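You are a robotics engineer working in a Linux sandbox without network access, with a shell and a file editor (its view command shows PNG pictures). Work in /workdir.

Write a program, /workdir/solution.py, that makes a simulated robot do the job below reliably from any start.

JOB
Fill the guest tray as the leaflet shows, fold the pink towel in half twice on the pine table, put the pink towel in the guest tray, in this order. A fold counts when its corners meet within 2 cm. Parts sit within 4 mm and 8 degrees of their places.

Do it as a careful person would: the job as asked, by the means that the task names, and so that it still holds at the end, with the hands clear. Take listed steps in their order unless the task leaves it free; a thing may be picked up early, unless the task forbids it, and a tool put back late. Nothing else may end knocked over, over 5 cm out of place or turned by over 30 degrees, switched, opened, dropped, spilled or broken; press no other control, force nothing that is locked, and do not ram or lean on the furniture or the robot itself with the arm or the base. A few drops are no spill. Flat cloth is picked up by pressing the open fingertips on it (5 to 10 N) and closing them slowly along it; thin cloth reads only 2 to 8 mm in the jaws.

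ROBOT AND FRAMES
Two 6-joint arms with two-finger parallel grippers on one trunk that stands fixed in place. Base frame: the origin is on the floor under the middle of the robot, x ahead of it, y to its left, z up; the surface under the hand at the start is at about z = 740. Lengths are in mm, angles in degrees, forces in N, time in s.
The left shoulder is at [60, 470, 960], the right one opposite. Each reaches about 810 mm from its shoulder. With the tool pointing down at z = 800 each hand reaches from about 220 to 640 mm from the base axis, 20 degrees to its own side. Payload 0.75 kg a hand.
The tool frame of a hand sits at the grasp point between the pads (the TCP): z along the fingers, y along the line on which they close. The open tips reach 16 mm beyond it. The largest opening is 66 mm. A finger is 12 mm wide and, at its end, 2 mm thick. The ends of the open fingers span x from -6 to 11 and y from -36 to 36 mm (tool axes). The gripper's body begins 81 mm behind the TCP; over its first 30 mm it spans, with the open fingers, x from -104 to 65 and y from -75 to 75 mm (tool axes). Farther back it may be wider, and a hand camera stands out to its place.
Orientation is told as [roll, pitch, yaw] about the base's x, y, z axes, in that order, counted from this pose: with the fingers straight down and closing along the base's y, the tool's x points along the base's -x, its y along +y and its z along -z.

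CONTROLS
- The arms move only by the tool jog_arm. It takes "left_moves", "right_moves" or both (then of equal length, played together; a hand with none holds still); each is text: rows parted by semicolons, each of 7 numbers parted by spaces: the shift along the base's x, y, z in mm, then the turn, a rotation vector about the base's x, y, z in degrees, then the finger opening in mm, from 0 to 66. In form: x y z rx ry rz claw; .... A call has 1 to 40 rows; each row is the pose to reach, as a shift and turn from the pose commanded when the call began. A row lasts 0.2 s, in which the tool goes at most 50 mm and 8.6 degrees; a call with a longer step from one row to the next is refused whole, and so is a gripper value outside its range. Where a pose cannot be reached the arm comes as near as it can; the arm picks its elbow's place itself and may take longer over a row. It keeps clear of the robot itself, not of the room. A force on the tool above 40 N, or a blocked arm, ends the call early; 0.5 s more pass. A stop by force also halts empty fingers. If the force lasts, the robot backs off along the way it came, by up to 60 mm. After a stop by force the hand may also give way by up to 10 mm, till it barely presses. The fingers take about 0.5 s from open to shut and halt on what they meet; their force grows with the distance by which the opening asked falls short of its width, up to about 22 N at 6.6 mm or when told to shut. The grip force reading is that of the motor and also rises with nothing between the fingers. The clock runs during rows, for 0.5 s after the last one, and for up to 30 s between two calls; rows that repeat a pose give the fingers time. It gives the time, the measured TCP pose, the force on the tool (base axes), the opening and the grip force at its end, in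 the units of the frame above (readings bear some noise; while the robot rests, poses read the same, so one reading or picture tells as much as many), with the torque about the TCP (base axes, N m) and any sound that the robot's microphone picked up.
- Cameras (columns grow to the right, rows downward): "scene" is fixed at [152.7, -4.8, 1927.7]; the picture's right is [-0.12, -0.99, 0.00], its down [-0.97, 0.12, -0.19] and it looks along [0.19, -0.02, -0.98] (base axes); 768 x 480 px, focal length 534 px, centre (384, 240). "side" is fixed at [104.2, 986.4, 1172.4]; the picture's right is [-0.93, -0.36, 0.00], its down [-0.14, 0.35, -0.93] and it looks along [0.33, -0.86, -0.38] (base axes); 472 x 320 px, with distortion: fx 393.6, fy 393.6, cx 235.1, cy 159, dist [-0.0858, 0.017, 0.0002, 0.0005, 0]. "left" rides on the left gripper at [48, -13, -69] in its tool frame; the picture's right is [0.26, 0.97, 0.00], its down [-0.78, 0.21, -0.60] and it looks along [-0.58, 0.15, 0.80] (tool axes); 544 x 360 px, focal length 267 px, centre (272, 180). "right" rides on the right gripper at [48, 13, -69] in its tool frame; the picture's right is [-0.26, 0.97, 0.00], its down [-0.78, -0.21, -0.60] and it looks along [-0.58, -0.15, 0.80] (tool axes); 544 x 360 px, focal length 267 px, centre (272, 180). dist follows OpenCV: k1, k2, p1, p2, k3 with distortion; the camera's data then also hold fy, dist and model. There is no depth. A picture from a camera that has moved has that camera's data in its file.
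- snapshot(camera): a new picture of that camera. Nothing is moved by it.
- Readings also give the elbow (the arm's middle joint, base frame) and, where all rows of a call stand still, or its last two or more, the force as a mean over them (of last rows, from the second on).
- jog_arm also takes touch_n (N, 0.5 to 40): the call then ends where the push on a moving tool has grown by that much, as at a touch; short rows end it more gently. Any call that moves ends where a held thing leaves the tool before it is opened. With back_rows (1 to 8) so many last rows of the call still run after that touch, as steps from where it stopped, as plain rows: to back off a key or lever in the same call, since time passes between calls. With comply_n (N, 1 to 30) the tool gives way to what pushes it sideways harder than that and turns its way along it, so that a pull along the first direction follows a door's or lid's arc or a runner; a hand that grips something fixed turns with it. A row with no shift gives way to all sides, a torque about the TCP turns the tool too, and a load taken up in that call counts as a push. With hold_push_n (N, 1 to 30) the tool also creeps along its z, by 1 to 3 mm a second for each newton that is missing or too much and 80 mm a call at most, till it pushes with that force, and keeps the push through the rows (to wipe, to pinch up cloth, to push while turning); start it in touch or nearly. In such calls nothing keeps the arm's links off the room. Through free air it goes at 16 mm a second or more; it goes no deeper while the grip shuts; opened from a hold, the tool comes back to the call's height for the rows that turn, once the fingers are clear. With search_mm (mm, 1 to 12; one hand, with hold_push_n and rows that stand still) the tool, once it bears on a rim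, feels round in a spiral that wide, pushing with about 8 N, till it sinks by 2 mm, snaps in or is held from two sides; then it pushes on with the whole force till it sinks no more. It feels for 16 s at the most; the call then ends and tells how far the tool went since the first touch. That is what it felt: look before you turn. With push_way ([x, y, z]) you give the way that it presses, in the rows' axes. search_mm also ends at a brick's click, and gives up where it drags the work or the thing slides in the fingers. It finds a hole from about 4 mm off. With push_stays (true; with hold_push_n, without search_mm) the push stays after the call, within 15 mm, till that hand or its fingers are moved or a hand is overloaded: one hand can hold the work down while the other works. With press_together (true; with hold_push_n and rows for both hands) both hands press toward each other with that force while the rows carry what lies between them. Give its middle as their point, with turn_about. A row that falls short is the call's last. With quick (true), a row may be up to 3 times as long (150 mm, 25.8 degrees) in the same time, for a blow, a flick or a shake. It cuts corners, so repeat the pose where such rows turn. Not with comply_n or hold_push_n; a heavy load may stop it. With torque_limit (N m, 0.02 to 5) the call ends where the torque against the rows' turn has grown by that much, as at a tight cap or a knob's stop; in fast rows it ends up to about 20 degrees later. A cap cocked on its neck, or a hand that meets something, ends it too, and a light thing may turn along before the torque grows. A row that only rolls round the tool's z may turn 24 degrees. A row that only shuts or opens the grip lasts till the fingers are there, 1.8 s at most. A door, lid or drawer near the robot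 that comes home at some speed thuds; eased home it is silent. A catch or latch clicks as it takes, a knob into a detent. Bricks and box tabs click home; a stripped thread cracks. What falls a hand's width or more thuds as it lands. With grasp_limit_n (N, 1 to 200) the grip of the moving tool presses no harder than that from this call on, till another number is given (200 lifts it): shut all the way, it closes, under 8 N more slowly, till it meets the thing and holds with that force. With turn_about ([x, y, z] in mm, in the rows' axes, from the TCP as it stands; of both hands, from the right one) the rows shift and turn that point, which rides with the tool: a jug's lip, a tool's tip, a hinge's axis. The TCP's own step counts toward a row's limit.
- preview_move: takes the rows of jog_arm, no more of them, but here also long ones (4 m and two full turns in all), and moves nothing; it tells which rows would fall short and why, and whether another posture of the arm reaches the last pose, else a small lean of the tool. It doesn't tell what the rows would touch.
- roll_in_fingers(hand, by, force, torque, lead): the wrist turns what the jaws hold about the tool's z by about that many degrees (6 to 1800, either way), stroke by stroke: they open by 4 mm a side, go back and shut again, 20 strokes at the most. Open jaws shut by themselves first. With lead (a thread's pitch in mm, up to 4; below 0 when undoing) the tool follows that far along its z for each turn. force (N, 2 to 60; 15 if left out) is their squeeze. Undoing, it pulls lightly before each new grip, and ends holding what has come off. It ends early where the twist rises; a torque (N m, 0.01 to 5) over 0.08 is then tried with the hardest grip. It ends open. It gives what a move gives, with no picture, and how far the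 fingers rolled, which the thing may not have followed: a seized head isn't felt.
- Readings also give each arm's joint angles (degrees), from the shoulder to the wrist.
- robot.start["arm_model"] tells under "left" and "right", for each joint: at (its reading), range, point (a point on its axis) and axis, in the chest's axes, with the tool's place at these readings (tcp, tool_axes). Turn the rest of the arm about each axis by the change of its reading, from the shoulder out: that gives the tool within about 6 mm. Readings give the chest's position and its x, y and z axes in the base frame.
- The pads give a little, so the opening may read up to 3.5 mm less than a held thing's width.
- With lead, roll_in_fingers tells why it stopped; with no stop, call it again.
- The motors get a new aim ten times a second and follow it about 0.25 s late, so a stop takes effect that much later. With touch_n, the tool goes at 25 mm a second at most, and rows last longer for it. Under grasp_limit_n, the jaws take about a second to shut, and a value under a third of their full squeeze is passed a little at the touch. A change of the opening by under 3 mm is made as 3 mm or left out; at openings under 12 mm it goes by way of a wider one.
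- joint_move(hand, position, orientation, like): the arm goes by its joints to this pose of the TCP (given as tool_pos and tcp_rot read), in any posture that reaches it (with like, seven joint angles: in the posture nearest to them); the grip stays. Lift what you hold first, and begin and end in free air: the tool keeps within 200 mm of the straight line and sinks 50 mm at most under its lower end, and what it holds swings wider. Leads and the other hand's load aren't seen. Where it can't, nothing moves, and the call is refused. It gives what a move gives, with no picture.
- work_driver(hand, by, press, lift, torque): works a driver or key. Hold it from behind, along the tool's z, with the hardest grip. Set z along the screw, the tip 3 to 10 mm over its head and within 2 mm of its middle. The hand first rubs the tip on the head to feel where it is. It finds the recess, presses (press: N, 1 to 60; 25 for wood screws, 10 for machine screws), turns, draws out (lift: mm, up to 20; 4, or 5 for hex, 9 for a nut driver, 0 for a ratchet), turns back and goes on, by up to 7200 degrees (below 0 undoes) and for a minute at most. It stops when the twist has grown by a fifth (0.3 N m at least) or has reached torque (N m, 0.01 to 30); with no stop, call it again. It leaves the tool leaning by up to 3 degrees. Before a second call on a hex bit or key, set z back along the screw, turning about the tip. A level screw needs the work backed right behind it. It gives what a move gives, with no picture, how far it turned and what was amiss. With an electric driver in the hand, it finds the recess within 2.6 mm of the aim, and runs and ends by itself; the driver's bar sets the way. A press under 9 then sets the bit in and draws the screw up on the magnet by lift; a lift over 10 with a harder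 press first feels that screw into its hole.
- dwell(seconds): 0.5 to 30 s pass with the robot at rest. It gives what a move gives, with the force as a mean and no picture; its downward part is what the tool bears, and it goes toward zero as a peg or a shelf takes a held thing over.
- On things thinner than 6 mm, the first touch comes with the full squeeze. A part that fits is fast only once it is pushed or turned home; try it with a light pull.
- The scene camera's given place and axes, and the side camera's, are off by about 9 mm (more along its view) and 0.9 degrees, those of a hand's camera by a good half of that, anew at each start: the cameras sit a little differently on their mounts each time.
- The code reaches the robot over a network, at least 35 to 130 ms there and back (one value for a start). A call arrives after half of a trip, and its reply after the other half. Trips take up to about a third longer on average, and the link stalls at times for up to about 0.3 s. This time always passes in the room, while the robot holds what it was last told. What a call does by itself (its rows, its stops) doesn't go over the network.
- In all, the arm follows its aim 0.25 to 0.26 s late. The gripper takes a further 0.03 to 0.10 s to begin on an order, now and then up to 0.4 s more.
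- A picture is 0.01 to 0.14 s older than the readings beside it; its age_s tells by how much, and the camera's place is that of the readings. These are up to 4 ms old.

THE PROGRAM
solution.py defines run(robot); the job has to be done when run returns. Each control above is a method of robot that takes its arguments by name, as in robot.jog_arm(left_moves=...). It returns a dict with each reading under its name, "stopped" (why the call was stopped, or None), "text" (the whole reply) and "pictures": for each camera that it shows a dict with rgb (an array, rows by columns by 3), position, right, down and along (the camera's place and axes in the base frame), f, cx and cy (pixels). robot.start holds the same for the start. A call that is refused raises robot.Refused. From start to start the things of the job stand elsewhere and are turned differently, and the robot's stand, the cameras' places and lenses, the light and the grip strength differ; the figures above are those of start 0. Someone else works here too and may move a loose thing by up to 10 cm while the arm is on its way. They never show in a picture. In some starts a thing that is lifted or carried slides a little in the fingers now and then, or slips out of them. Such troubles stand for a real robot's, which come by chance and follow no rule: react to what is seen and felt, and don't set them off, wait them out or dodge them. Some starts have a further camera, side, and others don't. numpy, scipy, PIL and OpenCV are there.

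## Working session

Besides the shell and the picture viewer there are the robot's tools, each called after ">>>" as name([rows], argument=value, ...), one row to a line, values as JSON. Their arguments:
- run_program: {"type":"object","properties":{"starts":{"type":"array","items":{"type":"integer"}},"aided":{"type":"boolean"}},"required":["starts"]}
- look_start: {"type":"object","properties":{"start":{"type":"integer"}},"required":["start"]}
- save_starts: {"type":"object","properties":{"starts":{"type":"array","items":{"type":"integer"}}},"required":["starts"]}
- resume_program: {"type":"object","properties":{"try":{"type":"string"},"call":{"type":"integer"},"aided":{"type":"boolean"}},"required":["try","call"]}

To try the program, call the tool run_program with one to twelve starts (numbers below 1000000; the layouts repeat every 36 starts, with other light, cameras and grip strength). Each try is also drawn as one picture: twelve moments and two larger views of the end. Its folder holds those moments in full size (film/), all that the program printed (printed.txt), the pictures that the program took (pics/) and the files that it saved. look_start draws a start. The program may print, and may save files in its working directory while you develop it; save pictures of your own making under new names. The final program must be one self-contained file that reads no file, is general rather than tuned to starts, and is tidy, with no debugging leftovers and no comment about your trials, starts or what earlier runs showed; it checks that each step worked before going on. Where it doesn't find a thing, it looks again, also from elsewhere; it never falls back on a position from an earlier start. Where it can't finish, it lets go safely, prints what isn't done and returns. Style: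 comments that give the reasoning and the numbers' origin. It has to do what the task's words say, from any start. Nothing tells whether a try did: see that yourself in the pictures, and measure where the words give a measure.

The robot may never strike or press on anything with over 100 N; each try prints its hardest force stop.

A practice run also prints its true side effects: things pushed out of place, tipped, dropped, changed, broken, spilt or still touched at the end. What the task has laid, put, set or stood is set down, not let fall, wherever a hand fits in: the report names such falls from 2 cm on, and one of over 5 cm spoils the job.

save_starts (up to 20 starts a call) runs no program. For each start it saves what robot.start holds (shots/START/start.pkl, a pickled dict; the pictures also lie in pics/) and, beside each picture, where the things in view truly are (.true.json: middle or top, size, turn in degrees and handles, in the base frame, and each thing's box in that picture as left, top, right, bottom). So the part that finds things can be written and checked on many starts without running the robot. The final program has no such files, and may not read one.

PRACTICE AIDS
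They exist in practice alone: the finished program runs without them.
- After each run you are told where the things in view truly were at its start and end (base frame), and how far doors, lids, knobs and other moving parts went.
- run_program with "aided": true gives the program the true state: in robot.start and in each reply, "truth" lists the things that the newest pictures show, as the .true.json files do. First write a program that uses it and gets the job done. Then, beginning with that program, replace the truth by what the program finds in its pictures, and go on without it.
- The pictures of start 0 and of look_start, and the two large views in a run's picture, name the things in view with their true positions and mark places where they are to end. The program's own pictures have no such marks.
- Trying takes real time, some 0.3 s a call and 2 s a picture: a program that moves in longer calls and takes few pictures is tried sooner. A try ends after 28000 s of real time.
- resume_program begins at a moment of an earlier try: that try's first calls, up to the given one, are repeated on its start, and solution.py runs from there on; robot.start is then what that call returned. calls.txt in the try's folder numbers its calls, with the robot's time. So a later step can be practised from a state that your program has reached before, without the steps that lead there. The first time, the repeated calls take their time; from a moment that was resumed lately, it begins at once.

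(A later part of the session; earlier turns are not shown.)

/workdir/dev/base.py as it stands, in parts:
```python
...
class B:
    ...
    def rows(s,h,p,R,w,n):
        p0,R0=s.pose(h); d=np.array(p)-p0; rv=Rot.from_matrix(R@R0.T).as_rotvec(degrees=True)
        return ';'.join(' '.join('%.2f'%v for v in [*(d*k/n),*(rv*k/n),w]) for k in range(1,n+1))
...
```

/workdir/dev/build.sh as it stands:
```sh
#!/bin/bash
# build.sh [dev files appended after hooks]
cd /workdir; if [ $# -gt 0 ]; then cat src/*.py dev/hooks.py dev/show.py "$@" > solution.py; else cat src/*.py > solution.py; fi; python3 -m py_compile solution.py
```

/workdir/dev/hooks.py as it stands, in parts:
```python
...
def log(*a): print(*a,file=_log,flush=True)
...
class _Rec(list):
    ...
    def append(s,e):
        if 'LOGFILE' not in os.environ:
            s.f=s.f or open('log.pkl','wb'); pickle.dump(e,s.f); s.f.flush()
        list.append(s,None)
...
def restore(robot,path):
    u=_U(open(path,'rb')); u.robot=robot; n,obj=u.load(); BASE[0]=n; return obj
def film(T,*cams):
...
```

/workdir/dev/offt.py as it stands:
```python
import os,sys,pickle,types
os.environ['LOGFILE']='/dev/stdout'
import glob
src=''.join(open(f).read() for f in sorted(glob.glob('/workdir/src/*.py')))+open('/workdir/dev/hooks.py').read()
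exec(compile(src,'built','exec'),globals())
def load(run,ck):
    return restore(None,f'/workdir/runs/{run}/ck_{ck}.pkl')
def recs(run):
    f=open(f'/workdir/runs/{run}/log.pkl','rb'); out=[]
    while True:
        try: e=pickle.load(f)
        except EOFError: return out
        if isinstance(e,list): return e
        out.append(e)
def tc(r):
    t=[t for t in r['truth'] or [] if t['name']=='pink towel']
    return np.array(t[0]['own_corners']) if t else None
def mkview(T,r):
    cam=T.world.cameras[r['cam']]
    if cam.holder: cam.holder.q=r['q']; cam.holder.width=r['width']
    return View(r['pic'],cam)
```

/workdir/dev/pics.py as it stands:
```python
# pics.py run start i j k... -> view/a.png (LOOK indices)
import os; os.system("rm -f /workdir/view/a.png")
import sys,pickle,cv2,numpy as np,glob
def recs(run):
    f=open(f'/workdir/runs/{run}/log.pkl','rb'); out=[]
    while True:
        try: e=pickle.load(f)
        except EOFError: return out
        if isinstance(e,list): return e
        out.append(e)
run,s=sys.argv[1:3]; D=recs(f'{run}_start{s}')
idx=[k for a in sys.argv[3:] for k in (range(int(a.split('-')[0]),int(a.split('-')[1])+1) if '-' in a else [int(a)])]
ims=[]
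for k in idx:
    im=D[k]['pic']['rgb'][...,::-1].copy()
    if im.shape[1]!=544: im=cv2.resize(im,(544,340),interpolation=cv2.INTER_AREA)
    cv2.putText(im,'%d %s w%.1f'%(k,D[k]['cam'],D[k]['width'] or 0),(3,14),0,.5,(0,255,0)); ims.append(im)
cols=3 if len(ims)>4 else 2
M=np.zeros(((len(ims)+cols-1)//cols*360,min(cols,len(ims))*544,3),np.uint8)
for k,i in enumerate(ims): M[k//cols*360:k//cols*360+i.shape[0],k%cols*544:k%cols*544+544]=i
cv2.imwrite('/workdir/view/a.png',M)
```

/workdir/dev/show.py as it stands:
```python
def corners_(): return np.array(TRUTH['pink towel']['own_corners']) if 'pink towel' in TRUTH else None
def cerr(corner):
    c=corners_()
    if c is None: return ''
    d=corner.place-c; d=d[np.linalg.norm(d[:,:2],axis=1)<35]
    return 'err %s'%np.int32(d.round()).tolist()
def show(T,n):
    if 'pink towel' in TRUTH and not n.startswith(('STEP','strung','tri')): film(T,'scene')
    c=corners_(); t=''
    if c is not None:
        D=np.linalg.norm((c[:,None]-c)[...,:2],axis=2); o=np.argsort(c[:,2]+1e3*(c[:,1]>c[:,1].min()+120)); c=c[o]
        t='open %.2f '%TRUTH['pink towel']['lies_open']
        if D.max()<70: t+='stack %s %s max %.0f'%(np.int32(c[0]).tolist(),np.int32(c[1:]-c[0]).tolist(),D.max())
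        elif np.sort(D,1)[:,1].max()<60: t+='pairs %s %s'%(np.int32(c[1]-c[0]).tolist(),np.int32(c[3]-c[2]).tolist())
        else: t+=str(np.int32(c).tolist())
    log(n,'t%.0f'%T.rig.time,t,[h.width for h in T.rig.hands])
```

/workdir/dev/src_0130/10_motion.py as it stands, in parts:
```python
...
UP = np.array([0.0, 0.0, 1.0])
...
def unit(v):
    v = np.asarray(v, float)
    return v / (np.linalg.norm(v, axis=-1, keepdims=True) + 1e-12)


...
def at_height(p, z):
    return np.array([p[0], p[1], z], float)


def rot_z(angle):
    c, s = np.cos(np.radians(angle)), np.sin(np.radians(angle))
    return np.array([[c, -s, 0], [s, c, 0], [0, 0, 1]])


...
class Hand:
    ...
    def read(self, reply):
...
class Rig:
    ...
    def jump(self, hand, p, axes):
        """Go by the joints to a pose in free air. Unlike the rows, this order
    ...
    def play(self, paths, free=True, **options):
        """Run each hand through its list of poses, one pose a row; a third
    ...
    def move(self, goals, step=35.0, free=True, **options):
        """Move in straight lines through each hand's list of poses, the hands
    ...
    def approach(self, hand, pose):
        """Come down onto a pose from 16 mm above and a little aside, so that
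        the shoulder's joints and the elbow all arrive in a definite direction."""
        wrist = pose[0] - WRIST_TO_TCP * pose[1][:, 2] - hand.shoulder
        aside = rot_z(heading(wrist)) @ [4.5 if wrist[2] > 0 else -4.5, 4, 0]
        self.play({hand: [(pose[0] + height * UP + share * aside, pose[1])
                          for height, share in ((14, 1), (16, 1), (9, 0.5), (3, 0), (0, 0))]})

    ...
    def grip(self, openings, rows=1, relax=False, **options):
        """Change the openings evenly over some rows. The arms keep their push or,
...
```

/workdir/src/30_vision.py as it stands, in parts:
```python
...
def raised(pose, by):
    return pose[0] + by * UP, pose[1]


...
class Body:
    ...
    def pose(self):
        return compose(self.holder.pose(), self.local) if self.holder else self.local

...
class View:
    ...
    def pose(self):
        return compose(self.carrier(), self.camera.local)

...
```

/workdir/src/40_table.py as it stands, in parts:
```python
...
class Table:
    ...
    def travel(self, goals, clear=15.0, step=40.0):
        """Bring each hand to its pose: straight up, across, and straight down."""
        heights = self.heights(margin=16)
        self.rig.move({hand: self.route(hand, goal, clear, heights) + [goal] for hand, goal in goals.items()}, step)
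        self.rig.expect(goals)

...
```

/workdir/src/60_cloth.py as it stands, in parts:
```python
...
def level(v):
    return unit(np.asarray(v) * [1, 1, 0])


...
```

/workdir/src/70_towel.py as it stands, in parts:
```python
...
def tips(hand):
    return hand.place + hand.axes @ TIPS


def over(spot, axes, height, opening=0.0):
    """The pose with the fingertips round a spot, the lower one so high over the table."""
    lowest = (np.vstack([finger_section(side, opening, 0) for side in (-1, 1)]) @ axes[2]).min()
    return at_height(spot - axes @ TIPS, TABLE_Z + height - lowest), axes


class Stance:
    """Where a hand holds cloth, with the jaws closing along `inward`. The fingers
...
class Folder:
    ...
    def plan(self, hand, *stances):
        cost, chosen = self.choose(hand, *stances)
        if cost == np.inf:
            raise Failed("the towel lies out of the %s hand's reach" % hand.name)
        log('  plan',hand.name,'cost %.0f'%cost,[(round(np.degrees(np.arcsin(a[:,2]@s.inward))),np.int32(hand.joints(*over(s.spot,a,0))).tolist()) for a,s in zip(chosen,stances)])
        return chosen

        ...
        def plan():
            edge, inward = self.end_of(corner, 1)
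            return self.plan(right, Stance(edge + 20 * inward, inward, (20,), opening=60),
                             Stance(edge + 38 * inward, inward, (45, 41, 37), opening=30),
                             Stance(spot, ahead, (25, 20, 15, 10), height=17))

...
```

>>> run_program(starts=[16,24,25,26,27,28,29,30], aided=true)

```text
start 16: the program ran to its end; ended at 877 s after 522 calls; force stops 0; side effects: none; picture: runs/032_start16/film.png
truly, at the start (base frame, mm): soap dish middle [450.0, 246.0, 750.0], turned 81.0 degrees; guest soap middle [443.0, 440.0, 752.0], turned -76.0 degrees; tumbler middle [328.0, 343.0, 784.0], turned -67.0 degrees; guest lotion middle [715.0, 222.0, 780.0], turned -6.0 degrees; guest shampoo middle [572.0, 399.0, 780.0], turned 103.0 degrees; pink towel middle [471.0, -66.0, 760.0], its own corners [[388.0, -143.0, 743.0], [484.0, -139.0, 748.0], [639.0, -117.0, 744.0], [406.0, -121.0, 805.0]], 28% lying open; pine table top [615.0, -100.0, 740.0], turned -90.0 degrees; guest tray top [445.0, -338.0, 745.0], turned -90.0 degrees
truly, at the end (base frame, mm): soap dish middle [365.0, -481.0, 755.0], turned 90.0 degrees; guest soap middle [366.0, -482.0, 761.0], turned -91.0 degrees; tumbler middle [535.0, -480.0, 789.0], turned -171.0 degrees; guest lotion middle [458.0, -459.0, 784.0], turned -47.0 degrees; guest shampoo middle [458.0, -502.0, 784.0], turned -12.0 degrees; pink towel middle [416.0, 199.0, 745.0], its own corners [[529.0, -24.0, 743.0], [349.0, 46.0, 746.0], [317.0, 417.0, 743.0], [556.0, 406.0, 749.0]], 89% lying open; pine table top [615.0, -100.0, 740.0], turned -90.0 degrees; guest tray top [445.0, -338.0, 745.0], turned -90.0 degrees; guest tray middle [445.0, -385.0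, 752.0], turned -90.0 degrees

start 24: the program ran to its end; ended at 869 s after 547 calls; force stops 0; side effects: none; picture: runs/032_start24/film.png
truly, at the start (base frame, mm): soap dish middle [459.0, 275.0, 750.0], turned 50.0 degrees; guest soap middle [542.0, 386.0, 752.0], turned 150.0 degrees; tumbler middle [487.0, 509.0, 784.0], turned 138.0 degrees; guest lotion middle [717.0, 264.0, 780.0], turned -101.0 degrees; guest shampoo middle [345.0, 469.0, 780.0], turned 154.0 degrees; pink towel middle [430.0, 43.0, 761.0], its own corners [[331.0, -14.0, 743.0], [420.0, -31.0, 749.0], [569.0, -42.0, 745.0], [354.0, 18.0, 804.0]], 27% lying open; pine table top [565.0, 0.0, 740.0], turned -90.0 degrees; guest tray top [395.0, -238.0, 745.0], turned -90.0 degrees; guest tray middle [395.0, -285.0, 752.0], turned -90.0 degrees
truly, at the end (base frame, mm): soap dish middle [315.0, -382.0, 755.0], turned -90.0 degrees; guest soap middle [314.0, -381.0, 761.0], turned -89.0 degrees; tumbler middle [483.0, -381.0, 789.0], turned 29.0 degrees; guest lotion middle [406.0, -361.0, 784.0], turned -113.0 degrees; guest shampoo middle [405.0, -403.0, 784.0], turned 50.0 degrees; pink towel middle [407.0, 200.0, 745.0], its own corners [[535.0, -3.0, 743.0], [310.0, -19.0, 743.0], [396.0, 393.0, 743.0], [557.0, 398.0, 743.0]], 81% lying open; pine table top [565.0, 0.0, 740.0], turned -90.0 degrees; guest tray top [394.0, -238.0, 745.0], turned -90.0 degrees

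start 25: the program ran to its end; ended at 769 s after 480 calls; force stops 0; side effects: none; picture: runs/032_start25/film.png
truly, at the start (base frame, mm): soap dish middle [347.0, 293.0, 750.0], turned 93.0 degrees; guest soap middle [602.0, 240.0, 752.0], turned -156.0 degrees; tumbler middle [465.0, 412.0, 784.0], turned -18.0 degrees; guest lotion middle [537.0, 124.0, 780.0], turned 79.0 degrees; guest shampoo middle [517.0, 267.0, 780.0], turned 78.0 degrees; pink towel middle [458.0, -25.0, 761.0], its own corners [[374.0, -98.0, 743.0], [470.0, -99.0, 748.0], [625.0, -65.0, 746.0], [393.0, -72.0, 802.0]], 29% lying open; pine table top [615.0, -100.0, 740.0], turned -90.0 degrees; guest tray top [445.0, -338.0, 745.0], turned -90.0 degrees; guest tray middle [445.0, -385.0, 752.0], turned -90.0 degrees
truly, at the end (base frame, mm): soap dish middle [367.0, -481.0, 755.0], turned 90.0 degrees; guest soap middle [368.0, -482.0, 761.0], turned -90.0 degrees; tumbler middle [534.0, -481.0, 789.0], turned -136.0 degrees; guest lotion middle [458.0, -459.0, 784.0], turned 91.0 degrees; guest shampoo middle [457.0, -502.0, 784.0], turned -18.0 degrees; pink towel middle [471.0, 192.0, 752.0], its own corners [[331.0, 376.0, 743.0], [562.0, 383.0, 751.0], [556.0, 18.0, 743.0], [420.0, 65.0, 746.0]], 51% lying open; pine table top [615.0, -100.0, 740.0], turned -90.0 degrees; guest tray top [445.0, -338.0, 745.0], turned -90.0 degrees; guest tray middle [445.0, -385.0, 752.0], turned -90.0 degrees

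start 26: the program ran to its end; ended at 772 s after 483 calls; force stops 0; side effects: none; picture: runs/032_start26/film.png
truly, at the start (base frame, mm): soap dish middle [492.0, 420.0, 750.0], turned 4.0 degrees; guest soap middle [326.0, 477.0, 752.0], turned -106.0 degrees; tumbler middle [354.0, 249.0, 784.0], turned -31.0 degrees; guest lotion middle [590.0, 188.0, 780.0], turned 84.0 degrees; guest shampoo middle [752.0, 296.0, 780.0], turned 69.0 degrees; pink towel middle [488.0, 41.0, 760.0], its own corners [[379.0, 34.0, 743.0], [463.0, -24.0, 743.0], [619.0, -79.0, 743.0], [392.0, 32.0, 794.0]], 28% lying open; pine table top [615.0, 0.0, 740.0], turned -90.0 degrees; guest tray top [445.0, -238.0, 745.0], turned -90.0 degrees; guest tray middle [445.0, -285.0, 752.0], turned -90.0 degrees
truly, at the end (base frame, mm): soap dish middle [366.0, -381.0, 755.0], turned 90.0 degrees; guest soap middle [366.0, -381.0, 761.0], turned -90.0 degrees; tumbler middle [535.0, -380.0, 789.0], turned -93.0 degrees; guest lotion middle [459.0, -359.0, 784.0], turned 95.0 degrees; guest shampoo middle [457.0, -402.0, 784.0], turned 37.0 degrees; pink towel middle [447.0, 212.0, 748.0], its own corners [[539.0, -15.0, 759.0], [355.0, 109.0, 753.0], [521.0, 464.0, 743.0], [374.0, 302.0, 743.0]], 51% lying open; pine table top [615.0, 0.0, 740.0], turned -90.0 degrees; guest tray top [445.0, -238.0, 745.0], turned -90.0 degrees

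start 27: the program ran to its end; ended at 808 s after 471 calls; force stops 0; side effects: none; picture: runs/032_start27/film.png
truly, at the start (base frame, mm): soap dish middle [342.0, 275.0, 750.0], turned 43.0 degrees; guest soap middle [552.0, 463.0, 752.0], turned -11.0 degrees; tumbler middle [506.0, 210.0, 784.0], turned -111.0 degrees; guest lotion middle [283.0, 442.0, 780.0], turned -115.0 degrees; guest shampoo middle [476.0, 138.0, 780.0], turned 83.0 degrees; pink towel middle [446.0, 20.0, 761.0], its own corners [[334.0, -13.0, 743.0], [432.0, -53.0, 743.0], [586.0, -88.0, 743.0], [350.0, 9.0, 792.0]], 29% lying open; pine table top [565.0, -50.0, 740.0], turned -90.0 degrees; guest tray top [395.0, -288.0, 745.0], turned -90.0 degrees; guest tray middle [395.0, -335.0, 752.0], turned -90.0 degrees
truly, at the end (base frame, mm): soap dish middle [316.0, -429.0, 755.0], turned -90.0 degrees; guest soap middle [316.0, -431.0, 761.0], turned 90.0 degrees; tumbler middle [484.0, -429.0, 789.0], turned -147.0 degrees; guest lotion middle [407.0, -408.0, 784.0], turned -132.0 degrees; guest shampoo middle [407.0, -450.0, 784.0], turned -85.0 degrees; pink towel middle [465.0, 215.0, 753.0], its own corners [[489.0, 330.0, 743.0], [538.0, 451.0, 763.0], [417.0, 99.0, 743.0], [552.0, -9.0, 743.0]], 46% lying open; pine table top [565.0, -50.0, 740.0], turned -90.0 degrees; guest tray top [396.0, -286.0, 745.0], turned -90.0 degrees; guest tray middle [396.0, -333.0, 752.0], turned -90.0 degrees

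start 28: the program ran to its end; ended at 804 s after 488 calls; force stops 0; side effects: none; picture: runs/032_start28/film.png
truly, at the start (base frame, mm): soap dish middle [327.0, 360.0, 750.0], turned -29.0 degrees; guest soap middle [562.0, 230.0, 752.0], turned 68.0 degrees; tumbler middle [572.0, 447.0, 784.0], turned 109.0 degrees; guest lotion middle [739.0, 264.0, 780.0], turned 57.0 degrees; guest shampoo middle [584.0, 352.0, 780.0], turned -27.0 degrees; pink towel middle [459.0, 59.0, 761.0], its own corners [[362.0, 0.0, 743.0], [452.0, -19.0, 749.0], [607.0, -21.0, 744.0], [373.0, 28.0, 797.0]], 28% lying open; pine table top [615.0, 0.0, 740.0], turned -90.0 degrees; guest tray top [445.0, -238.0, 745.0], turned -90.0 degrees; guest tray middle [445.0, -285.0, 752.0], turned -90.0 degrees
truly, at the end (base frame, mm): soap dish middle [368.0, -381.0, 755.0], turned 90.0 degrees; guest soap middle [368.0, -382.0, 761.0], turned -90.0 degrees; tumbler middle [535.0, -382.0, 789.0], turned -13.0 degrees; guest lotion middle [457.0, -361.0, 784.0], turned 100.0 degrees; guest shampoo middle [457.0, -403.0, 784.0], turned -127.0 degrees; pink towel middle [429.0, 187.0, 752.0], its own corners [[498.0, -28.0, 743.0], [460.0, -1.0, 742.0], [414.0, 405.0, 745.0], [451.0, 404.0, 744.0]], 36% lying open; pine table top [615.0, 0.0, 740.0], turned -90.0 degrees; guest tray top [445.0, -238.0, 745.0], turned -90.0 degrees

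start 29: the program ran to its end; ended at 812 s after 497 calls; force stops 0; side effects: none; picture: runs/032_start29/film.png
truly, at the start (base frame, mm): soap dish middle [442.0, 399.0, 750.0], turned -50.0 degrees; guest soap middle [653.0, 260.0, 752.0], turned 67.0 degrees; tumbler middle [552.0, 171.0, 784.0], turned 143.0 degrees; guest lotion middle [301.0, 148.0, 780.0], turned 109.0 degrees; guest shampoo middle [532.0, 280.0, 780.0], turned 28.0 degrees; pink towel middle [470.0, 4.0, 760.0], its own corners [[352.0, 36.0, 743.0], [432.0, -59.0, 743.0], [567.0, -128.0, 744.0], [370.0, 14.0, 764.0]], 28% lying open; pine table top [615.0, -100.0, 740.0], turned -90.0 degrees; guest tray top [445.0, -338.0, 745.0], turned -90.0 degrees
truly, at the end (base frame, mm): soap dish middle [367.0, -481.0, 755.0], turned 90.0 degrees; guest soap middle [365.0, -483.0, 761.0], turned 90.0 degrees; tumbler middle [536.0, -481.0, 789.0], turned 16.0 degrees; guest lotion middle [459.0, -460.0, 784.0], turned -36.0 degrees; guest shampoo middle [458.0, -503.0, 784.0], turned -71.0 degrees; pink towel middle [392.0, 198.0, 752.0], its own corners [[476.0, -33.0, 743.0], [353.0, 31.0, 760.0], [320.0, 418.0, 768.0], [464.0, 403.0, 745.0]], 50% lying open; pine table top [615.0, -100.0, 740.0], turned -90.0 degrees; guest tray top [445.0, -338.0, 745.0], turned -90.0 degrees; guest tray middle [445.0, -385.0, 752.0], turned -90.0 degrees

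start 30: the program ran to its end; ended at 744 s after 460 calls; force stops 0; side effects: none; picture: runs/032_start30/film.png
truly, at the start (base frame, mm): soap dish middle [310.0, 323.0, 750.0], turned 13.0 degrees; guest soap middle [568.0, 314.0, 752.0], turned -67.0 degrees; tumbler middle [431.0, 268.0, 784.0], turned -153.0 degrees; guest lotion middle [455.0, 416.0, 780.0], turned 109.0 degrees; guest shampoo middle [481.0, 147.0, 780.0], turned 124.0 degrees; pink towel middle [455.0, 20.0, 761.0], its own corners [[345.0, 0.0, 743.0], [424.0, -50.0, 747.0], [599.0, -49.0, 749.0], [367.0, 20.0, 807.0]], 26% lying open; pine table top [565.0, -50.0, 740.0], turned -90.0 degrees; guest tray top [395.0, -288.0, 745.0], turned -90.0 degrees; guest tray middle [395.0, -335.0, 752.0], turned -90.0 degrees
truly, at the end (base frame, mm): soap dish middle [318.0, -433.0, 755.0], turned -90.0 degrees; guest soap middle [318.0, -433.0, 761.0], turned 90.0 degrees; tumbler middle [487.0, -429.0, 789.0], turned -91.0 degrees; guest lotion middle [409.0, -411.0, 784.0], turned 82.0 degrees; guest shampoo middle [407.0, -453.0, 784.0], turned -47.0 degrees; pink towel middle [480.0, 184.0, 751.0], its own corners [[570.0, 404.0, 748.0], [329.0, 315.0, 744.0], [555.0, 28.0, 743.0], [500.0, 72.0, 750.0]], 50% lying open; pine table top [565.0, -50.0, 740.0], turned -90.0 degrees; guest tray top [395.0, -288.0, 745.0], turned -90.0 degrees; guest tray middle [395.0, -335.0, 752.0], turned -90.0 degrees
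```

```bash
cd /workdir; python3 dev/ts.py 032; grep -h TRIAL runs/032_start*/log.txt | sort | cut -c7-; S=.3 python3 dev/top.py 032 "triangle,STEP" 16:1-12 25:1-12 26:1-12 27:1-12 28:1-12 30:1-12 | tail -1
```

```text
== 16 !the guest soap is not where it was !the guest soap looks seated from close filled 447
#88 f0 a0.28 [-,10,-,7] 7.8 s349 4.4 s445 2.7 s466 5.3 Tl[217 363]T 0.0 STOP !stopped (left hand): the held thing le
#93 f0 a0.45 [-,10,-,-] 3.4 s447 3.2 s471 5.4 Tr[ 77 371]F Tl[227 374]T 3.1
#99 f0 a0.59 [-,-,-,6] 2.7 s457 3.1 Tl[201 392]F Tl[199 394]F Tl[200 394]F !the towel has not opened
#104 f0 a0.59 [-,-,-,-] 3.2 s478 4.8 Tl[149 419]Tr[228 403]T 2.4
#108 f0 a0.98 [6,4,7,4] 6.1/4.6ttt
#109 f0 a0.90 [-,4,5,7]
== 24 !the soap dish has slipped filled 484
#102 f0 a0.27 [-,5,-,8] 6.0 s371 2.7 s497 3.1 Tl[225 381]T 0.0 !the left hand has lost the towel
#106 f0 a0.45 [-,-,-,-] 2.7 s464 3.4 Tl[242 396]T 2.6 STOP !stopped in row 6 (left hand): the held
#109 f0 a0.63 [-,7,-,-] 4.8 s464 3.6 Tl[227 385]T 2.6
#113 f0 a0.76 [5,-,5,3] 3.6/6.6 STOPtt
#114 f0 a0.59 [3,-,-,-] 9.7 s307 2.9 s476 4.9 Tl[ 65 382]Fr[219 401]T 2.6
#119 f0 a0.84 [4,6,7,5]
== 25 !the guest soap has been moved filled 429
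#88 f0 a0.28 [-,2,-,-] 5.6 s309 3.1 s458 8.0 Tl[ 38 391]Fr[130 385]T Tl[141 323]Fr[114 384]F Tl[138 317]Fr[114 383]F !the towel has not opened
#94 f0 a0.36 [3,-,3,-] 8.0 s414 2.1 s476 3.1 Tr[193 401]T 4.5
#99 f0 a0.94 [6,0,4,3] 6.3/2.8tt 2.8/5.2ttt
#100 f0 a1.01 [2,0,4,2] 2.8 s468 6.6 Tl[221 382]T 3.1
#104 f0 a0.53 [-,-,4,4]
== 26 !the fingers missed the soap dish filled 432
#86 f0 a0.28 [12,-,-,4] 4.8 s332 3.2 s455 6.4 Tl[236 311]T Tl[237 316]T Tl[231 308]T !the towel has not opened
#92 f0 a0.57 [-,12,-,-] 2.8 s422 5.2 s386 3.6 s463 4.4 Tl[195 324]F Tl[190 328]F Tr[233 382]T 2.8
#100 f0 a0.82 [1,3,-,-] 7.6 s481 2.8 Tl[200 396]Fr[118 391]F Tl[179 403]Fr[122 393]F Tl[187 400]F !the towel has not opened
#105 f0 a0.52 [-,-,-,-]
== 27 !the guest soap is not where it was filled 426
#85 f0 a0.28 [8,7,-,7] 4.2 s340 4.1 s470 3.1 Tl[220 372]T 2.6
#90 f0 a0.69 [-,-,2,2] 9.2 s309 2.9 s454 8.3 Tl[118 358]Fr[122 407]T Tl[143 336]F Tl[168 351]Tr[119 404]T !the towel has not opened
#96 f0 a0.46 [-,-,-,-] 2.9 s466 4.8 Tl[199 391]T 2.7 STOP !stopped in row 4 (left hand): the held
#99 f0 a0.52 [-,4,7,-] 3.2 s472 4.4 Tl[ 37 416]Fr[166 383]F Tl[ 38 416]Fr[168 383]F Tl[ 39 413]Fr[163 387]F !the towel has not opened
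#104 f0 a0.46 [-,-,-,-]
== 28 filled 427
#84 f0 a0.28 [-,5,-,3] 8.3 s326 3.6 s467 8.2 Tl[184 378]T 0.0 !the left hand has lost the towel
#88 f0 a0.60 [-,-,-,-] 2.8 s444 4.7 s413 4.8 s452 5.0 Tl[ 99 399]Fr[ 59 453]F Tl[169 380]Tr[104 383]F Tl[173 384]Tr[108 383]F !the towel has not opened
#95 f0 a0.54 [-,5,9,-] 2.8 s484 2.8 Tl[227 391]T 2.5
#99 f0 a0.84 [3,-,4,2]t 5.8/0.0t 6.6/4.2tt 4.6/10.4ttt
#100 f0 a0.35 [-,6,2,-] pairs[38,-27,1][-37,1,1]
== 29 filled 418
#76 f0 a0.28 [-,-,6,-] 8.8 s332 3.4 s482 3.1 Tr[157 352]F Tl[201 386]T 2.9
#82 f0 a0.85 [-,-,4,6] 2.9 s454 6.5 Tl[223 368]T 3.0
#86 f0 a0.38 [-,-,6,6] 5.0 s451 4.3 Tr[203 392]T 2.9
#90 f0 a1.04 [3,4,3,5] 3.3/2.9tt 4.3/0.0t 6.1/5.2tttt 8.8/5.0tt 8.2/7.3tt 8.1/6.8tt
#91 f0 a0.50 [-,5,3,-]
== 30 filled 406
#82 f0 a0.26 [-,-,7,-] 4.2 s357 2.6 s473 2.8 Tr[250 412]T 2.8
#87 f0 a0.93 [4,4,2,1] 3.4/4.0ttt
#88 f0 a1.02 [1,4,1,4] 2.8 s426 6.4 s388 2.4 s474 4.8 Tr[188 414]T 4.0
#94 f0 a1.00 [4,2,3,1] 2.4 s467 4.8 Tr[ 96 381]F Tr[112 366]T Tr[110 367]F !the towel has not opened
#99 f0 a0.51 [-,-,9,-]
A left z0 3 w 2.5 in [2, -1, -9] out 34 11 3
A left z0 3 w 3.4 in [2, 1, -4] out 31 3 4
A left z0 3 w 5.2 in [-3, 2, -1] out 41 16 3
A right z0 3 w 2.8 in [5, -2, -11] out 24 20 3
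A right z0 3 w 3.1 in [2, -2, 0] out 31 14 3
A right z0 3 w 3.2 in [-2, 2, 0] out 39 25 3
E left z0 15 w 4.6 in [5, 1, -37] out 24 27 28
E left z0 3 w 4.2 in [2, -2, -4] out 28 26 3
E right z0 25 w 7.6 in [1, 0, -11] out 44 19 20
E right z0 3 w 4.4 in [-14, -1, 22] out 2 -23 6
R1 failed stopped in row 5 (right hand): the held thing left the tool; the commanded pose is now the measured one [6.1, 0.0]
R1 failed the towel lies out of the right hand's reach [27.1, 27.0]
R2 failed the towel lies out of the right hand's reach [27.1, 27.0]
R3 failed the left hand has lost the towel [0.0, 4.3]
R3 failed the towel lies out of the right hand's reach [26.8, 26.6]
S1 failed the left hand has lost the towel [0.0, 5.5]
S1 left z0 3 w 6.5 in [-1, 2, -24] out 35 10 15
S1 left z0 7 w 2.4 in [14, -3, -4] out 51 19 3
S1 right z0 20 w 7.6 in [20, -2, -12] out 20 26 25
S1 right z0 3 w 5.9 in [18, 2, -4] out 39 35 3
S2 left z0 3 w 5.1 in [24, -7, 14] out 41 15 3
S2 left z0 4 w 10.0 in [26, -4, 101] out -9 19 5
S2 right z0 23 w 4.3 in [42, 61, 107] out -1 19 2
S2 right z0 3 w 4.2 in [21, 11, 27] out -1 20 19
S3 left z0 3 w 4.8 in [10, 1, -2] out 30 15 3
S3 left z0 4 w 4.0 in [17, -1, 62] out 23 12 4
S3 right z0 19 w 8.5 in [11, 0, -1] out 25 14 20
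S3 right z0 3 w 6.5 in [6, -4, 6] out 9 9 23
out of shape
out of shape
out of shape
out of shape
out of shape
60
```

View /workdir/view/a.png

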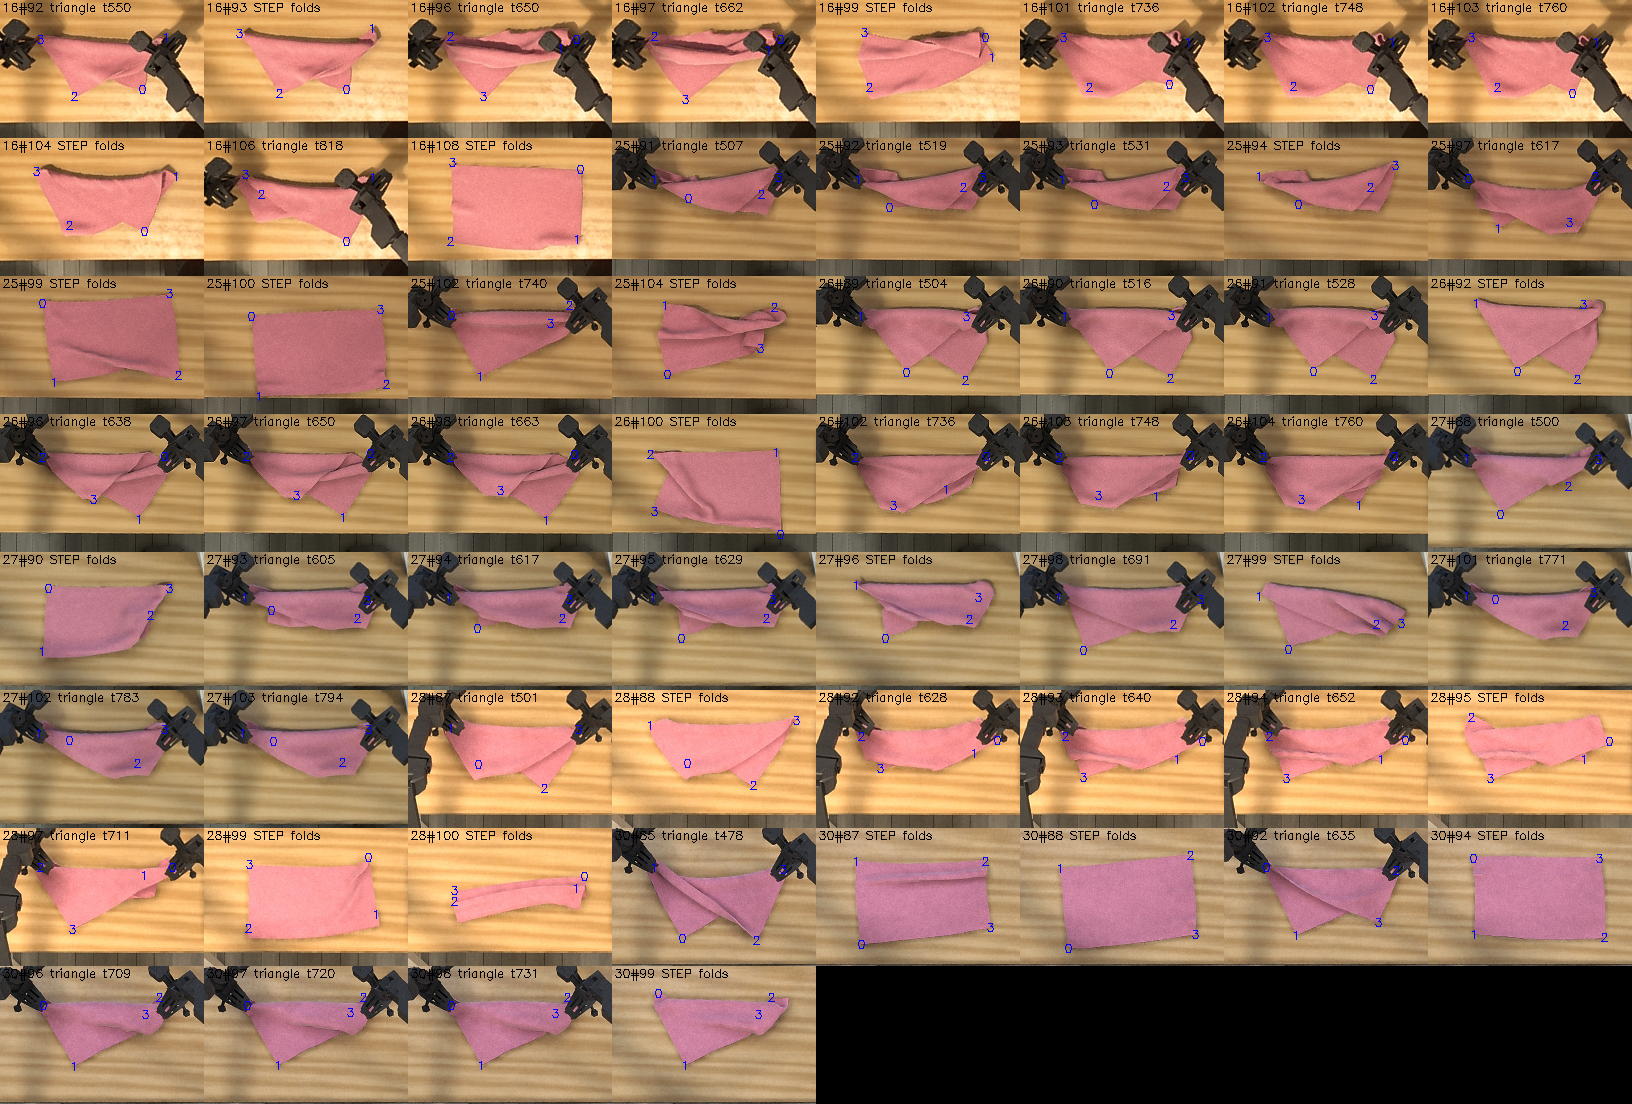

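```bash
cd /workdir; grep -B1 "CHECKPOINT flat" runs/032_start*/log.txt | cut -c1-200; cat dev/exp15.py; cp -r src dev/src_0150
```

```text
runs/032_start16/log.txt-STEP folds 0 area 0.98 [6, 4, 7, 4] t848 open 0.97 [[554, -15, 743], [323, -5, 743], [316, 419, 743], [577, 411, 749]] [27.2, 27.4]
runs/032_start16/log.txt:CHECKPOINT flat call 510 t 847.6
--
runs/032_start24/log.txt-STEP folds 0 area 0.76 [5, None, 5, 3] t732 open 0.74 [[358, -19, 746], [498, -6, 762], [290, 412, 743], [547, 405, 746]] [26.7, 27.0]
runs/032_start24/log.txt:CHECKPOINT flat call 490 t 732.5
--
runs/032_start25/log.txt-STEP folds 0 area 0.94 [6, 0, 4, 3] t646 open 0.91 [[603, -5, 743], [327, -35, 743], [306, 379, 747], [570, 417, 752]] [26.6, 26.6]
runs/032_start25/log.txt:CHECKPOINT flat call 427 t 646.2
--
runs/032_start28/log.txt-STEP folds 0 area 0.84 [3, None, 4, 2] t741 open 0.82 [[372, -16, 743], [563, 12, 762], [326, 411, 743], [538, 408, 745]] [26.8, 26.6]
runs/032_start28/log.txt:CHECKPOINT flat call 455 t 740.9
--
runs/032_start29/log.txt-STEP folds 0 area 1.04 [3, 4, 3, 5] t685 open 1.00 [[569, 1, 743], [293, 11, 743], [324, 445, 743], [597, 430, 745]] [27.4, 26.7]
runs/032_start29/log.txt:CHECKPOINT flat call 434 t 685.2
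--
runs/032_start30/log.txt-STEP folds 0 area 0.93 [4, 4, 2, 1] t507 open 0.91 [[327, -21, 743], [549, -6, 743], [271, 410, 743], [547, 424, 747]] [27.2, 27.2]
runs/032_start30/log.txt:CHECKPOINT flat call 365 t 506.6
def near_truth():
    c=corners_(); o=np.argsort(c[:,0])[:2]; o=o[np.argsort(c[o,1])]
    return [(k,level(unit(c[k-1]-c[k])+unit(c[(k+1)%4]-c[k]))) for k in o]
@guarded
def run(robot):
    T=restore(robot,'/workdir/runs/020_start3/ck_flat.pkl'); T.side=True; rig=T.rig; L,R=rig.hands; rig.short=False; F=Folder(T); log('RESUMED')
    film(T,'scene'); T.towel=T.towel&False; show(T,'STEP')
    for depth,W,lean in ((34,50,6),(34,50,2),(44,60,6),(44,60,2)):
        c=corners_(); N=dict(zip((R,L),near_truth())); S={}; A={}
        for h,(k,u) in N.items():
            e=at_height(c[k],740); a=F.plan(h,Stance(e+20*u,u,(6,10,14),opening=W))[0]; l0=np.degrees(np.arctan2(a[:,2]@u,abs(a[2,1])*0+np.sqrt(1-(a[:,2]@u)**2))); l0=np.degrees(np.arcsin(abs(a[2,1])))
            A[h]=lambda l,a=a,u=u,l0=l0: rot_vec((l-l0)*np.cross(u,UP))@a
            S[h]=(e,u,[(A[h](lean),w) for w in np.linspace(W,0,7)])
        rows={h:[(*over(e+u*(depth-abs(a[:,1]@u)*w/2),a,1,w),w) for a,w in st] for h,(e,u,st) in S.items()}
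        T.travel({h:(*raised(p[0],45),p[0][2]) for h,p in rows.items()},20)
        for h,p in rows.items(): rig.approach(h,raised(p[0],3))
        def rep(n): log(n,[(h.name[0],h.width,'tips',np.int32(np.round([(tips(h)-S[h][0])@u,(tips(h)-S[h][0])@np.cross(UP,u),tips(h)[2]-740])).tolist(),'lean %.1f'%np.degrees(np.arcsin(abs(h.axes[2,1]))),'cor',np.int32(np.round([(corners_()[k]-S[h][0])@u,(corners_()[k]-S[h][0])@np.cross(UP,u),corners_()[k][2]-740])).tolist(),h.force.round().tolist()) for h,(k,u) in N.items()])
        log('TRIAL',depth,W,lean,np.int32(c).tolist()); rep(' above')
        for part in ([0]*5,[1,2],[3],[4],[5],[6,6]):
            rig.play({h:[p[i] for i in part] for h,p in rows.items()},False,hold_push_n=6,push_way=[0,0,-1]); rep(' row%d'%part[-1])
            if part[-1] in (0,3,4,6) and depth==34: film(T,'left','right')
            for h in N: rig.jump(h,*h.pose()) if False else None
        for h in N: rig.jump(h,*raised(h.pose(),30))
        rig.move({h:[over(S[h][0]+u*(depth-4),A[h](20),70)] for h,(k,u) in N.items()},20,free=False); rep(' lifted')
        rig.move({h:[over(S[h][0]+u*(depth-12),A[h](20),z) for z in (22,12)] for h,(k,u) in N.items()},12,free=False)
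        F.release({h:-u for h,(k,u) in N.items()}); rep(' released')
```

```bash
cd /workdir; cat > dev/pin.py <<'EOF'
def near_truth():
    c=corners_(); o=np.argsort(c[:,0])[:2]; o=o[np.argsort(c[o,1])]
    return [(k,level(unit(c[k-1]-c[k])+unit(c[(k+1)%4]-c[k]))) for k in o]
def trial(F,name,cx,cy,ang,W,lean=0,comp=0,force=7,n=16,pics=True,push=True):
    """centre at (cx along the short edge, cy along the long edge) from the corner; closing at ang from the short edge toward the long one"""
    T,rig=F.table,F.rig; c=corners_(); N=dict(zip((rig.right,rig.left),near_truth())); rows={}; B={}
    for h,(k,u) in N.items():
        ex,ey=rot_z(45*h.side)@u,rot_z(-45*h.side)@u; B[h]=np.array([ex,ey,UP]); d=rot_z(-ang*h.side)@ex; ctr=at_height(c[k],740)+cx*ex+cy*ey
        a=F.plan(h,Stance(ctr,d,(lean,lean+4,lean+8,lean+14),opening=W))[0]
        rows[h]=[(*over(ctr+d*comp*(W-w)/2,a,1,w),w) for w in np.linspace(W,0,n+1)]
    T.travel({h:(*raised(p[0],30),p[0][2]) for h,p in rows.items()},15)
    for h,p in rows.items(): rig.approach(h,raised(p[0],4))
    t0={h:tips(h) for h in N}
    rig.play({h:p[:1]*4+p+p[-1:] for h,p in rows.items()},False,hold_push_n=force,push_way=[0,0,-1])
    st=rig.stopped
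    if any(h.opening for h in N): rig.grip({h:0 for h in N},3)
    t1={h:tips(h) for h in N}; w1={h:h.width for h in N}
    for h in N: rig.jump(h,*raised(h.pose(),30))
    rig.move({h:[over(t1[h],rows[h][0][1],40)] for h in N},15,free=False)
    if pics: film(T,'left','right')
    c1=corners_(); d1={h:B[h]@(c1[k]-tips(h)) for h,(k,u) in N.items()}; w={h:h.width for h in N}
    back={h:[raised(p[-1],z) for z in (22,10,4)]+[(*raised(r,3),r[2]) for r in p[::-max(1,n//4)]] for h,p in rows.items()}
    rig.play(back,False); rig.move({h:[raised(h.pose(),30)] for h in N},15); c2=corners_()
    i=lambda v:np.int32(np.round(v)).tolist()
    for h,(k,u) in N.items(): log('TRIAL',name,h.name[0],'z0',int(c[k][2]-740),'lean',round(np.degrees(np.arcsin(abs(rows[h][0][1][2,1])))),'went',i(B[h]@(t1[h]-t0[h])),'z',round(t1[h][2]-740),'w',w1[h],w[h],'corner',i(d1[h]),'after',i(B[h]@(c2[k]-c[k])),'STOP' if st else '')
def resumed(robot,path):
    F=restore(robot,path); T=F.table; T.side=False; log('RESUMED 0'); film(T,'scene'); T.towel=T.towel&False; return F
EOF
cat > dev/exp17.py <<'EOF'
@guarded
def run(robot):
    F=resumed(robot,'/workdir/runs/032_start29/ck_flat.pkl')
    trial(F,'ridge-bis',25,25,45,44)
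    trial(F,'ridge-x',35,20,0,44)
    trial(F,'ridge-y',20,35,90,44)
    trial(F,'taco',21,21,135,60)
    trial(F,'old-slow',6,6,45,50,6,1)
    trial(F,'edge-x',12,20,0,50,6)
    trial(F,'ridge-bis-fast',25,25,45,44,n=6)
    trial(F,'ridge-bis-3N',25,25,45,44,force=3)
EOF
dev/build.sh dev/pin.py dev/exp17.py
```

```text
(no output)
```

>>> resume_program(try="032_start29", call=434, aided=true)

```text
start 29: the program ran to its end; ended at 789 s after 45 calls; force stops 0; side effects: guest towel is still touched; picture: runs/033_start29/film.png
truly, at the start (base frame, mm): soap dish middle [442.0, 399.0, 750.0], turned -50.0 degrees; guest soap middle [653.0, 260.0, 752.0], turned 67.0 degrees; tumbler middle [552.0, 171.0, 784.0], turned 143.0 degrees; guest lotion middle [301.0, 148.0, 780.0], turned 109.0 degrees; guest shampoo middle [532.0, 280.0, 780.0], turned 28.0 degrees; pink towel middle [470.0, 4.0, 760.0], its own corners [[352.0, 36.0, 743.0], [432.0, -59.0, 743.0], [567.0, -128.0, 744.0], [370.0, 14.0, 764.0]], 28% lying open; pine table top [615.0, -100.0, 740.0], turned -90.0 degrees; guest tray top [445.0, -338.0, 745.0], turned -90.0 degrees
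truly, at the end (base frame, mm): soap dish middle [367.0, -481.0, 755.0], turned 90.0 degrees; guest soap middle [365.0, -483.0, 761.0], turned 90.0 degrees; tumbler middle [536.0, -481.0, 789.0], turned 16.0 degrees; guest lotion middle [459.0, -460.0, 784.0], turned -36.0 degrees; guest shampoo middle [458.0, -503.0, 784.0], turned -71.0 degrees; pink towel middle [436.0, 220.0, 747.0], its own corners [[530.0, -6.0, 743.0], [413.0, 94.0, 810.0], [289.0, 426.0, 744.0], [557.0, 426.0, 745.0]], 77% lying open; pine table top [615.0, -100.0, 740.0], turned -90.0 degrees; guest tray top [445.0, -338.0, 745.0], turned -90.0 degrees
FAILED the towel lies out of the right hand's reach
```

```bash
cd /workdir; grep "TRIAL\|FAILED\|STOP\|Error" runs/033_start29/log.txt | cut -c1-150; cat > dev/crop.py <<'EOF'
# crop.py run start a-b : the middle of hand pictures -> view/a.png
import sys,os
exec(open('/workdir/dev/pics.py').read().split('run,s=')[0])
run,s=sys.argv[1:3]; D=recs(f'{run}_start{s}'); ims=[]
idx=[k for a in sys.argv[3:] for k in (range(int(a.split('-')[0]),int(a.split('-')[1])+1) if '-' in a else [int(a)])]
for k in idx:
    if k<len(D) and D[k]['cam'] in('left','right'):
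        im=D[k]['pic']['rgb'][30:300,137:407,::-1].copy(); cv2.putText(im,'%d %s w%.1f'%(k,D[k]['cam'],D[k]['width'] or 0),(3,14),0,.5,(0,255,0)); ims.append(im)
cols=6; M=np.zeros(((len(ims)+cols-1)//cols*270,min(cols,len(ims))*270,3),np.uint8)
for k,i in enumerate(ims): M[k//cols*270:k//cols*270+270,k%cols*270:k%cols*270+270]=i
cv2.imwrite('/workdir/view/a.png',M)
EOF
python3 dev/crop.py 033 29 0-30
```

```text
STOP stopped (left hand): the held thing left the tool; the commanded pose is now the measured one
TRIAL ridge-bis r z0 3 lean 0 went [1, 3, 0] z 6 w 10.8 10.7 corner [-5, -7, -13] after [22, 20, 36] 
TRIAL ridge-bis l z0 3 lean 0 went [4, 2, -3] z 2 w 0.0 0.0 corner [-29, -11, -27] after [-3, 13, 0] 
TRIAL ridge-x r z0 39 lean 0 went [6, 1, -2] z 4 w 12.8 12.8 corner [-4, 0, 30] after [36, 23, 25] 
TRIAL ridge-x l z0 3 lean 0 went [2, 2, -3] z 2 w 4.0 3.8 corner [-27, -26, -3] after [-7, 0, 0] 
STOP stopped in row 15 (left hand): the held thing left the tool; the commanded pose is now the measured one
TRIAL ridge-y r z0 64 lean 14 went [5, 1, -5] z 10 w 15.1 9.9 corner [-1, -4, 29] after [24, 32, 12] STOP
TRIAL ridge-y l z0 3 lean 0 went [6, 1, -5] z 2 w 16.6 0.0 corner [-33, -43, -37] after [-15, -2, 0] STOP
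STOP stopped in row 17 (right hand): the held thing left the tool; the commanded pose is now the measured one
TRIAL taco r z0 76 lean 0 went [3, 5, -2] z 9 w 24.0 12.6 corner [6, -1, 29] after [33, 17, -6] STOP
TRIAL taco l z0 3 lean 0 went [2, 3, -3] z 2 w 13.9 4.6 corner [-12, -28, 8] after [-10, 6, 1] STOP
FAILED the towel lies out of the right hand's reach
```

View /workdir/view/a.png

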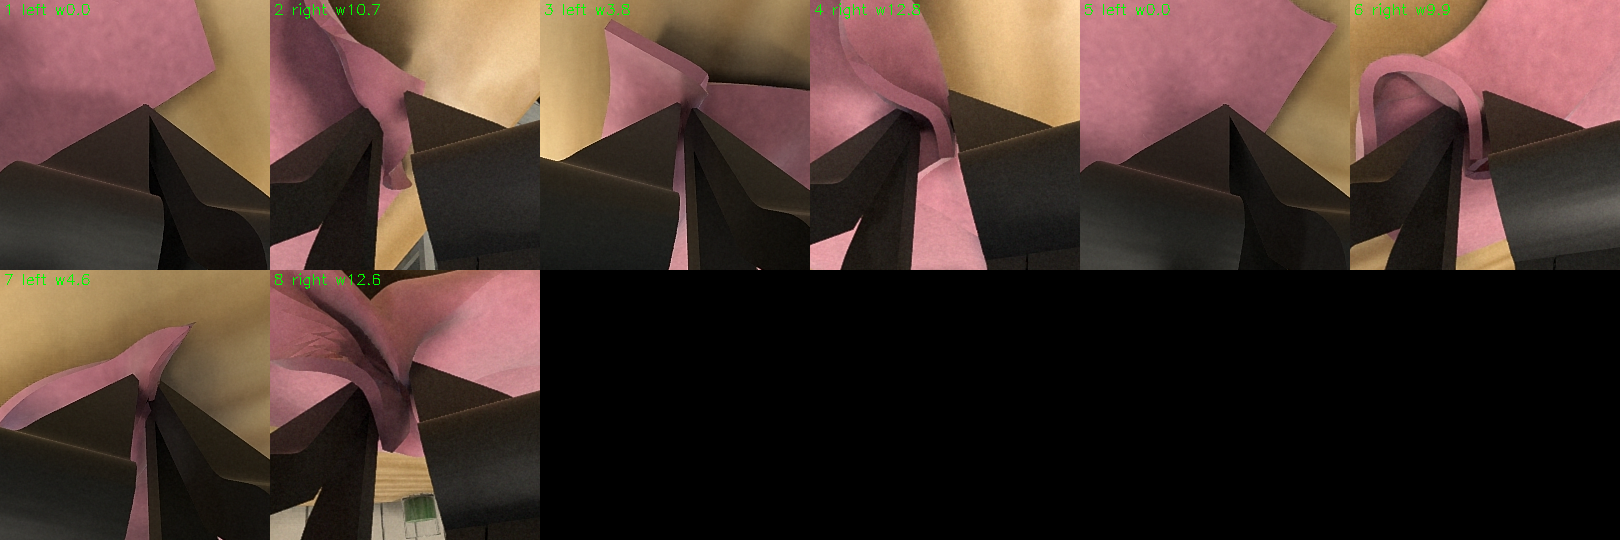

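```bash
cd /workdir; python3 - <<'EOF'
s=open('/workdir/dev/pin.py').read()
s=s.replace("rig.play(back,False); rig.move({h:[raised(h.pose(),30)] for h in N},15)","rig.play(back,False); rig.move({h:[(h.place-15*D[h]+60*UP,h.axes)] for h in N},15)")
s=s.replace("rows={}; B={}","rows={}; B={}; D={}").replace("        a=F.plan(h,","        D[h]=d; a=F.plan(h,")
s=s.replace("raised(r,3),r[2]","raised(r,7),r[2]").replace("(22,10,4)","(22,12,8)")
s+='''
def edge(F,way,depth,W,lean,aside=14,force=7,n=8,**k):
    m=depth-W/2
    cx,cy,ang={'x':(m,aside,0),'y':(aside,m,90),'b':(m*.707,m*.707,45)}[way]
    trial(F,'%s d%d W%d l%d a%d f%d'%(way,depth,W,lean,aside,force),cx,cy,ang,W,lean,1,force,n,**k)
'''
open('/workdir/dev/pin.py','w').write(s)
EOF
cat > dev/exp17.py <<'EOF'
@guarded
def run(robot):
    F=resumed(robot,'/workdir/runs/032_start29/ck_flat.pkl')
    edge(F,'x',54,64,3)
    edge(F,'y',54,64,3)
    edge(F,'x',42,54,4)
    edge(F,'x',30,44,5)
    edge(F,'b',54,64,3)
    edge(F,'y',30,44,5)
EOF
dev/build.sh dev/pin.py dev/exp17.py; cat > dev/tri.sh <<'EOF'
#!/bin/bash
cd /workdir; d=$(ls -d runs/* | tail -1); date; grep "TRIAL\|FAILED\|STOP\|Error" $d/log.txt | cut -c1-130 | sed 's/TRIAL //; s/, /,/g'; r=$(basename $d); python3 dev/crop.py ${r%%_*} ${r##*start} 0-60
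EOF
chmod +x dev/tri.sh
```

```text
(no output)
```

>>> resume_program(try="032_start29", call=434, aided=true)

```text
start 29: the program ran to its end; ended at 799 s after 67 calls; force stops 0; side effects: none; picture: runs/034_start29/film.png
truly, at the start (base frame, mm): soap dish middle [442.0, 399.0, 750.0], turned -50.0 degrees; guest soap middle [653.0, 260.0, 752.0], turned 67.0 degrees; tumbler middle [552.0, 171.0, 784.0], turned 143.0 degrees; guest lotion middle [301.0, 148.0, 780.0], turned 109.0 degrees; guest shampoo middle [532.0, 280.0, 780.0], turned 28.0 degrees; pink towel middle [470.0, 4.0, 760.0], its own corners [[352.0, 36.0, 743.0], [432.0, -59.0, 743.0], [567.0, -128.0, 744.0], [370.0, 14.0, 764.0]], 28% lying open; pine table top [615.0, -100.0, 740.0], turned -90.0 degrees; guest tray top [445.0, -338.0, 745.0], turned -90.0 degrees
truly, at the end (base frame, mm): soap dish middle [367.0, -481.0, 755.0], turned 90.0 degrees; guest soap middle [365.0, -483.0, 761.0], turned 90.0 degrees; tumbler middle [536.0, -481.0, 789.0], turned 16.0 degrees; guest lotion middle [459.0, -460.0, 784.0], turned -36.0 degrees; guest shampoo middle [458.0, -503.0, 784.0], turned -71.0 degrees; pink towel middle [422.0, 222.0, 743.0], its own corners [[540.0, -3.0, 743.0], [272.0, 19.0, 743.0], [299.0, 440.0, 743.0], [567.0, 434.0, 745.0]], 100% lying open; pine table top [615.0, -100.0, 740.0], turned -90.0 degrees; guest tray top [445.0, -338.0, 745.0], turned -90.0 degrees; guest tray middle [445.0, -385.0, 752.0], turned -90.0 degrees
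```

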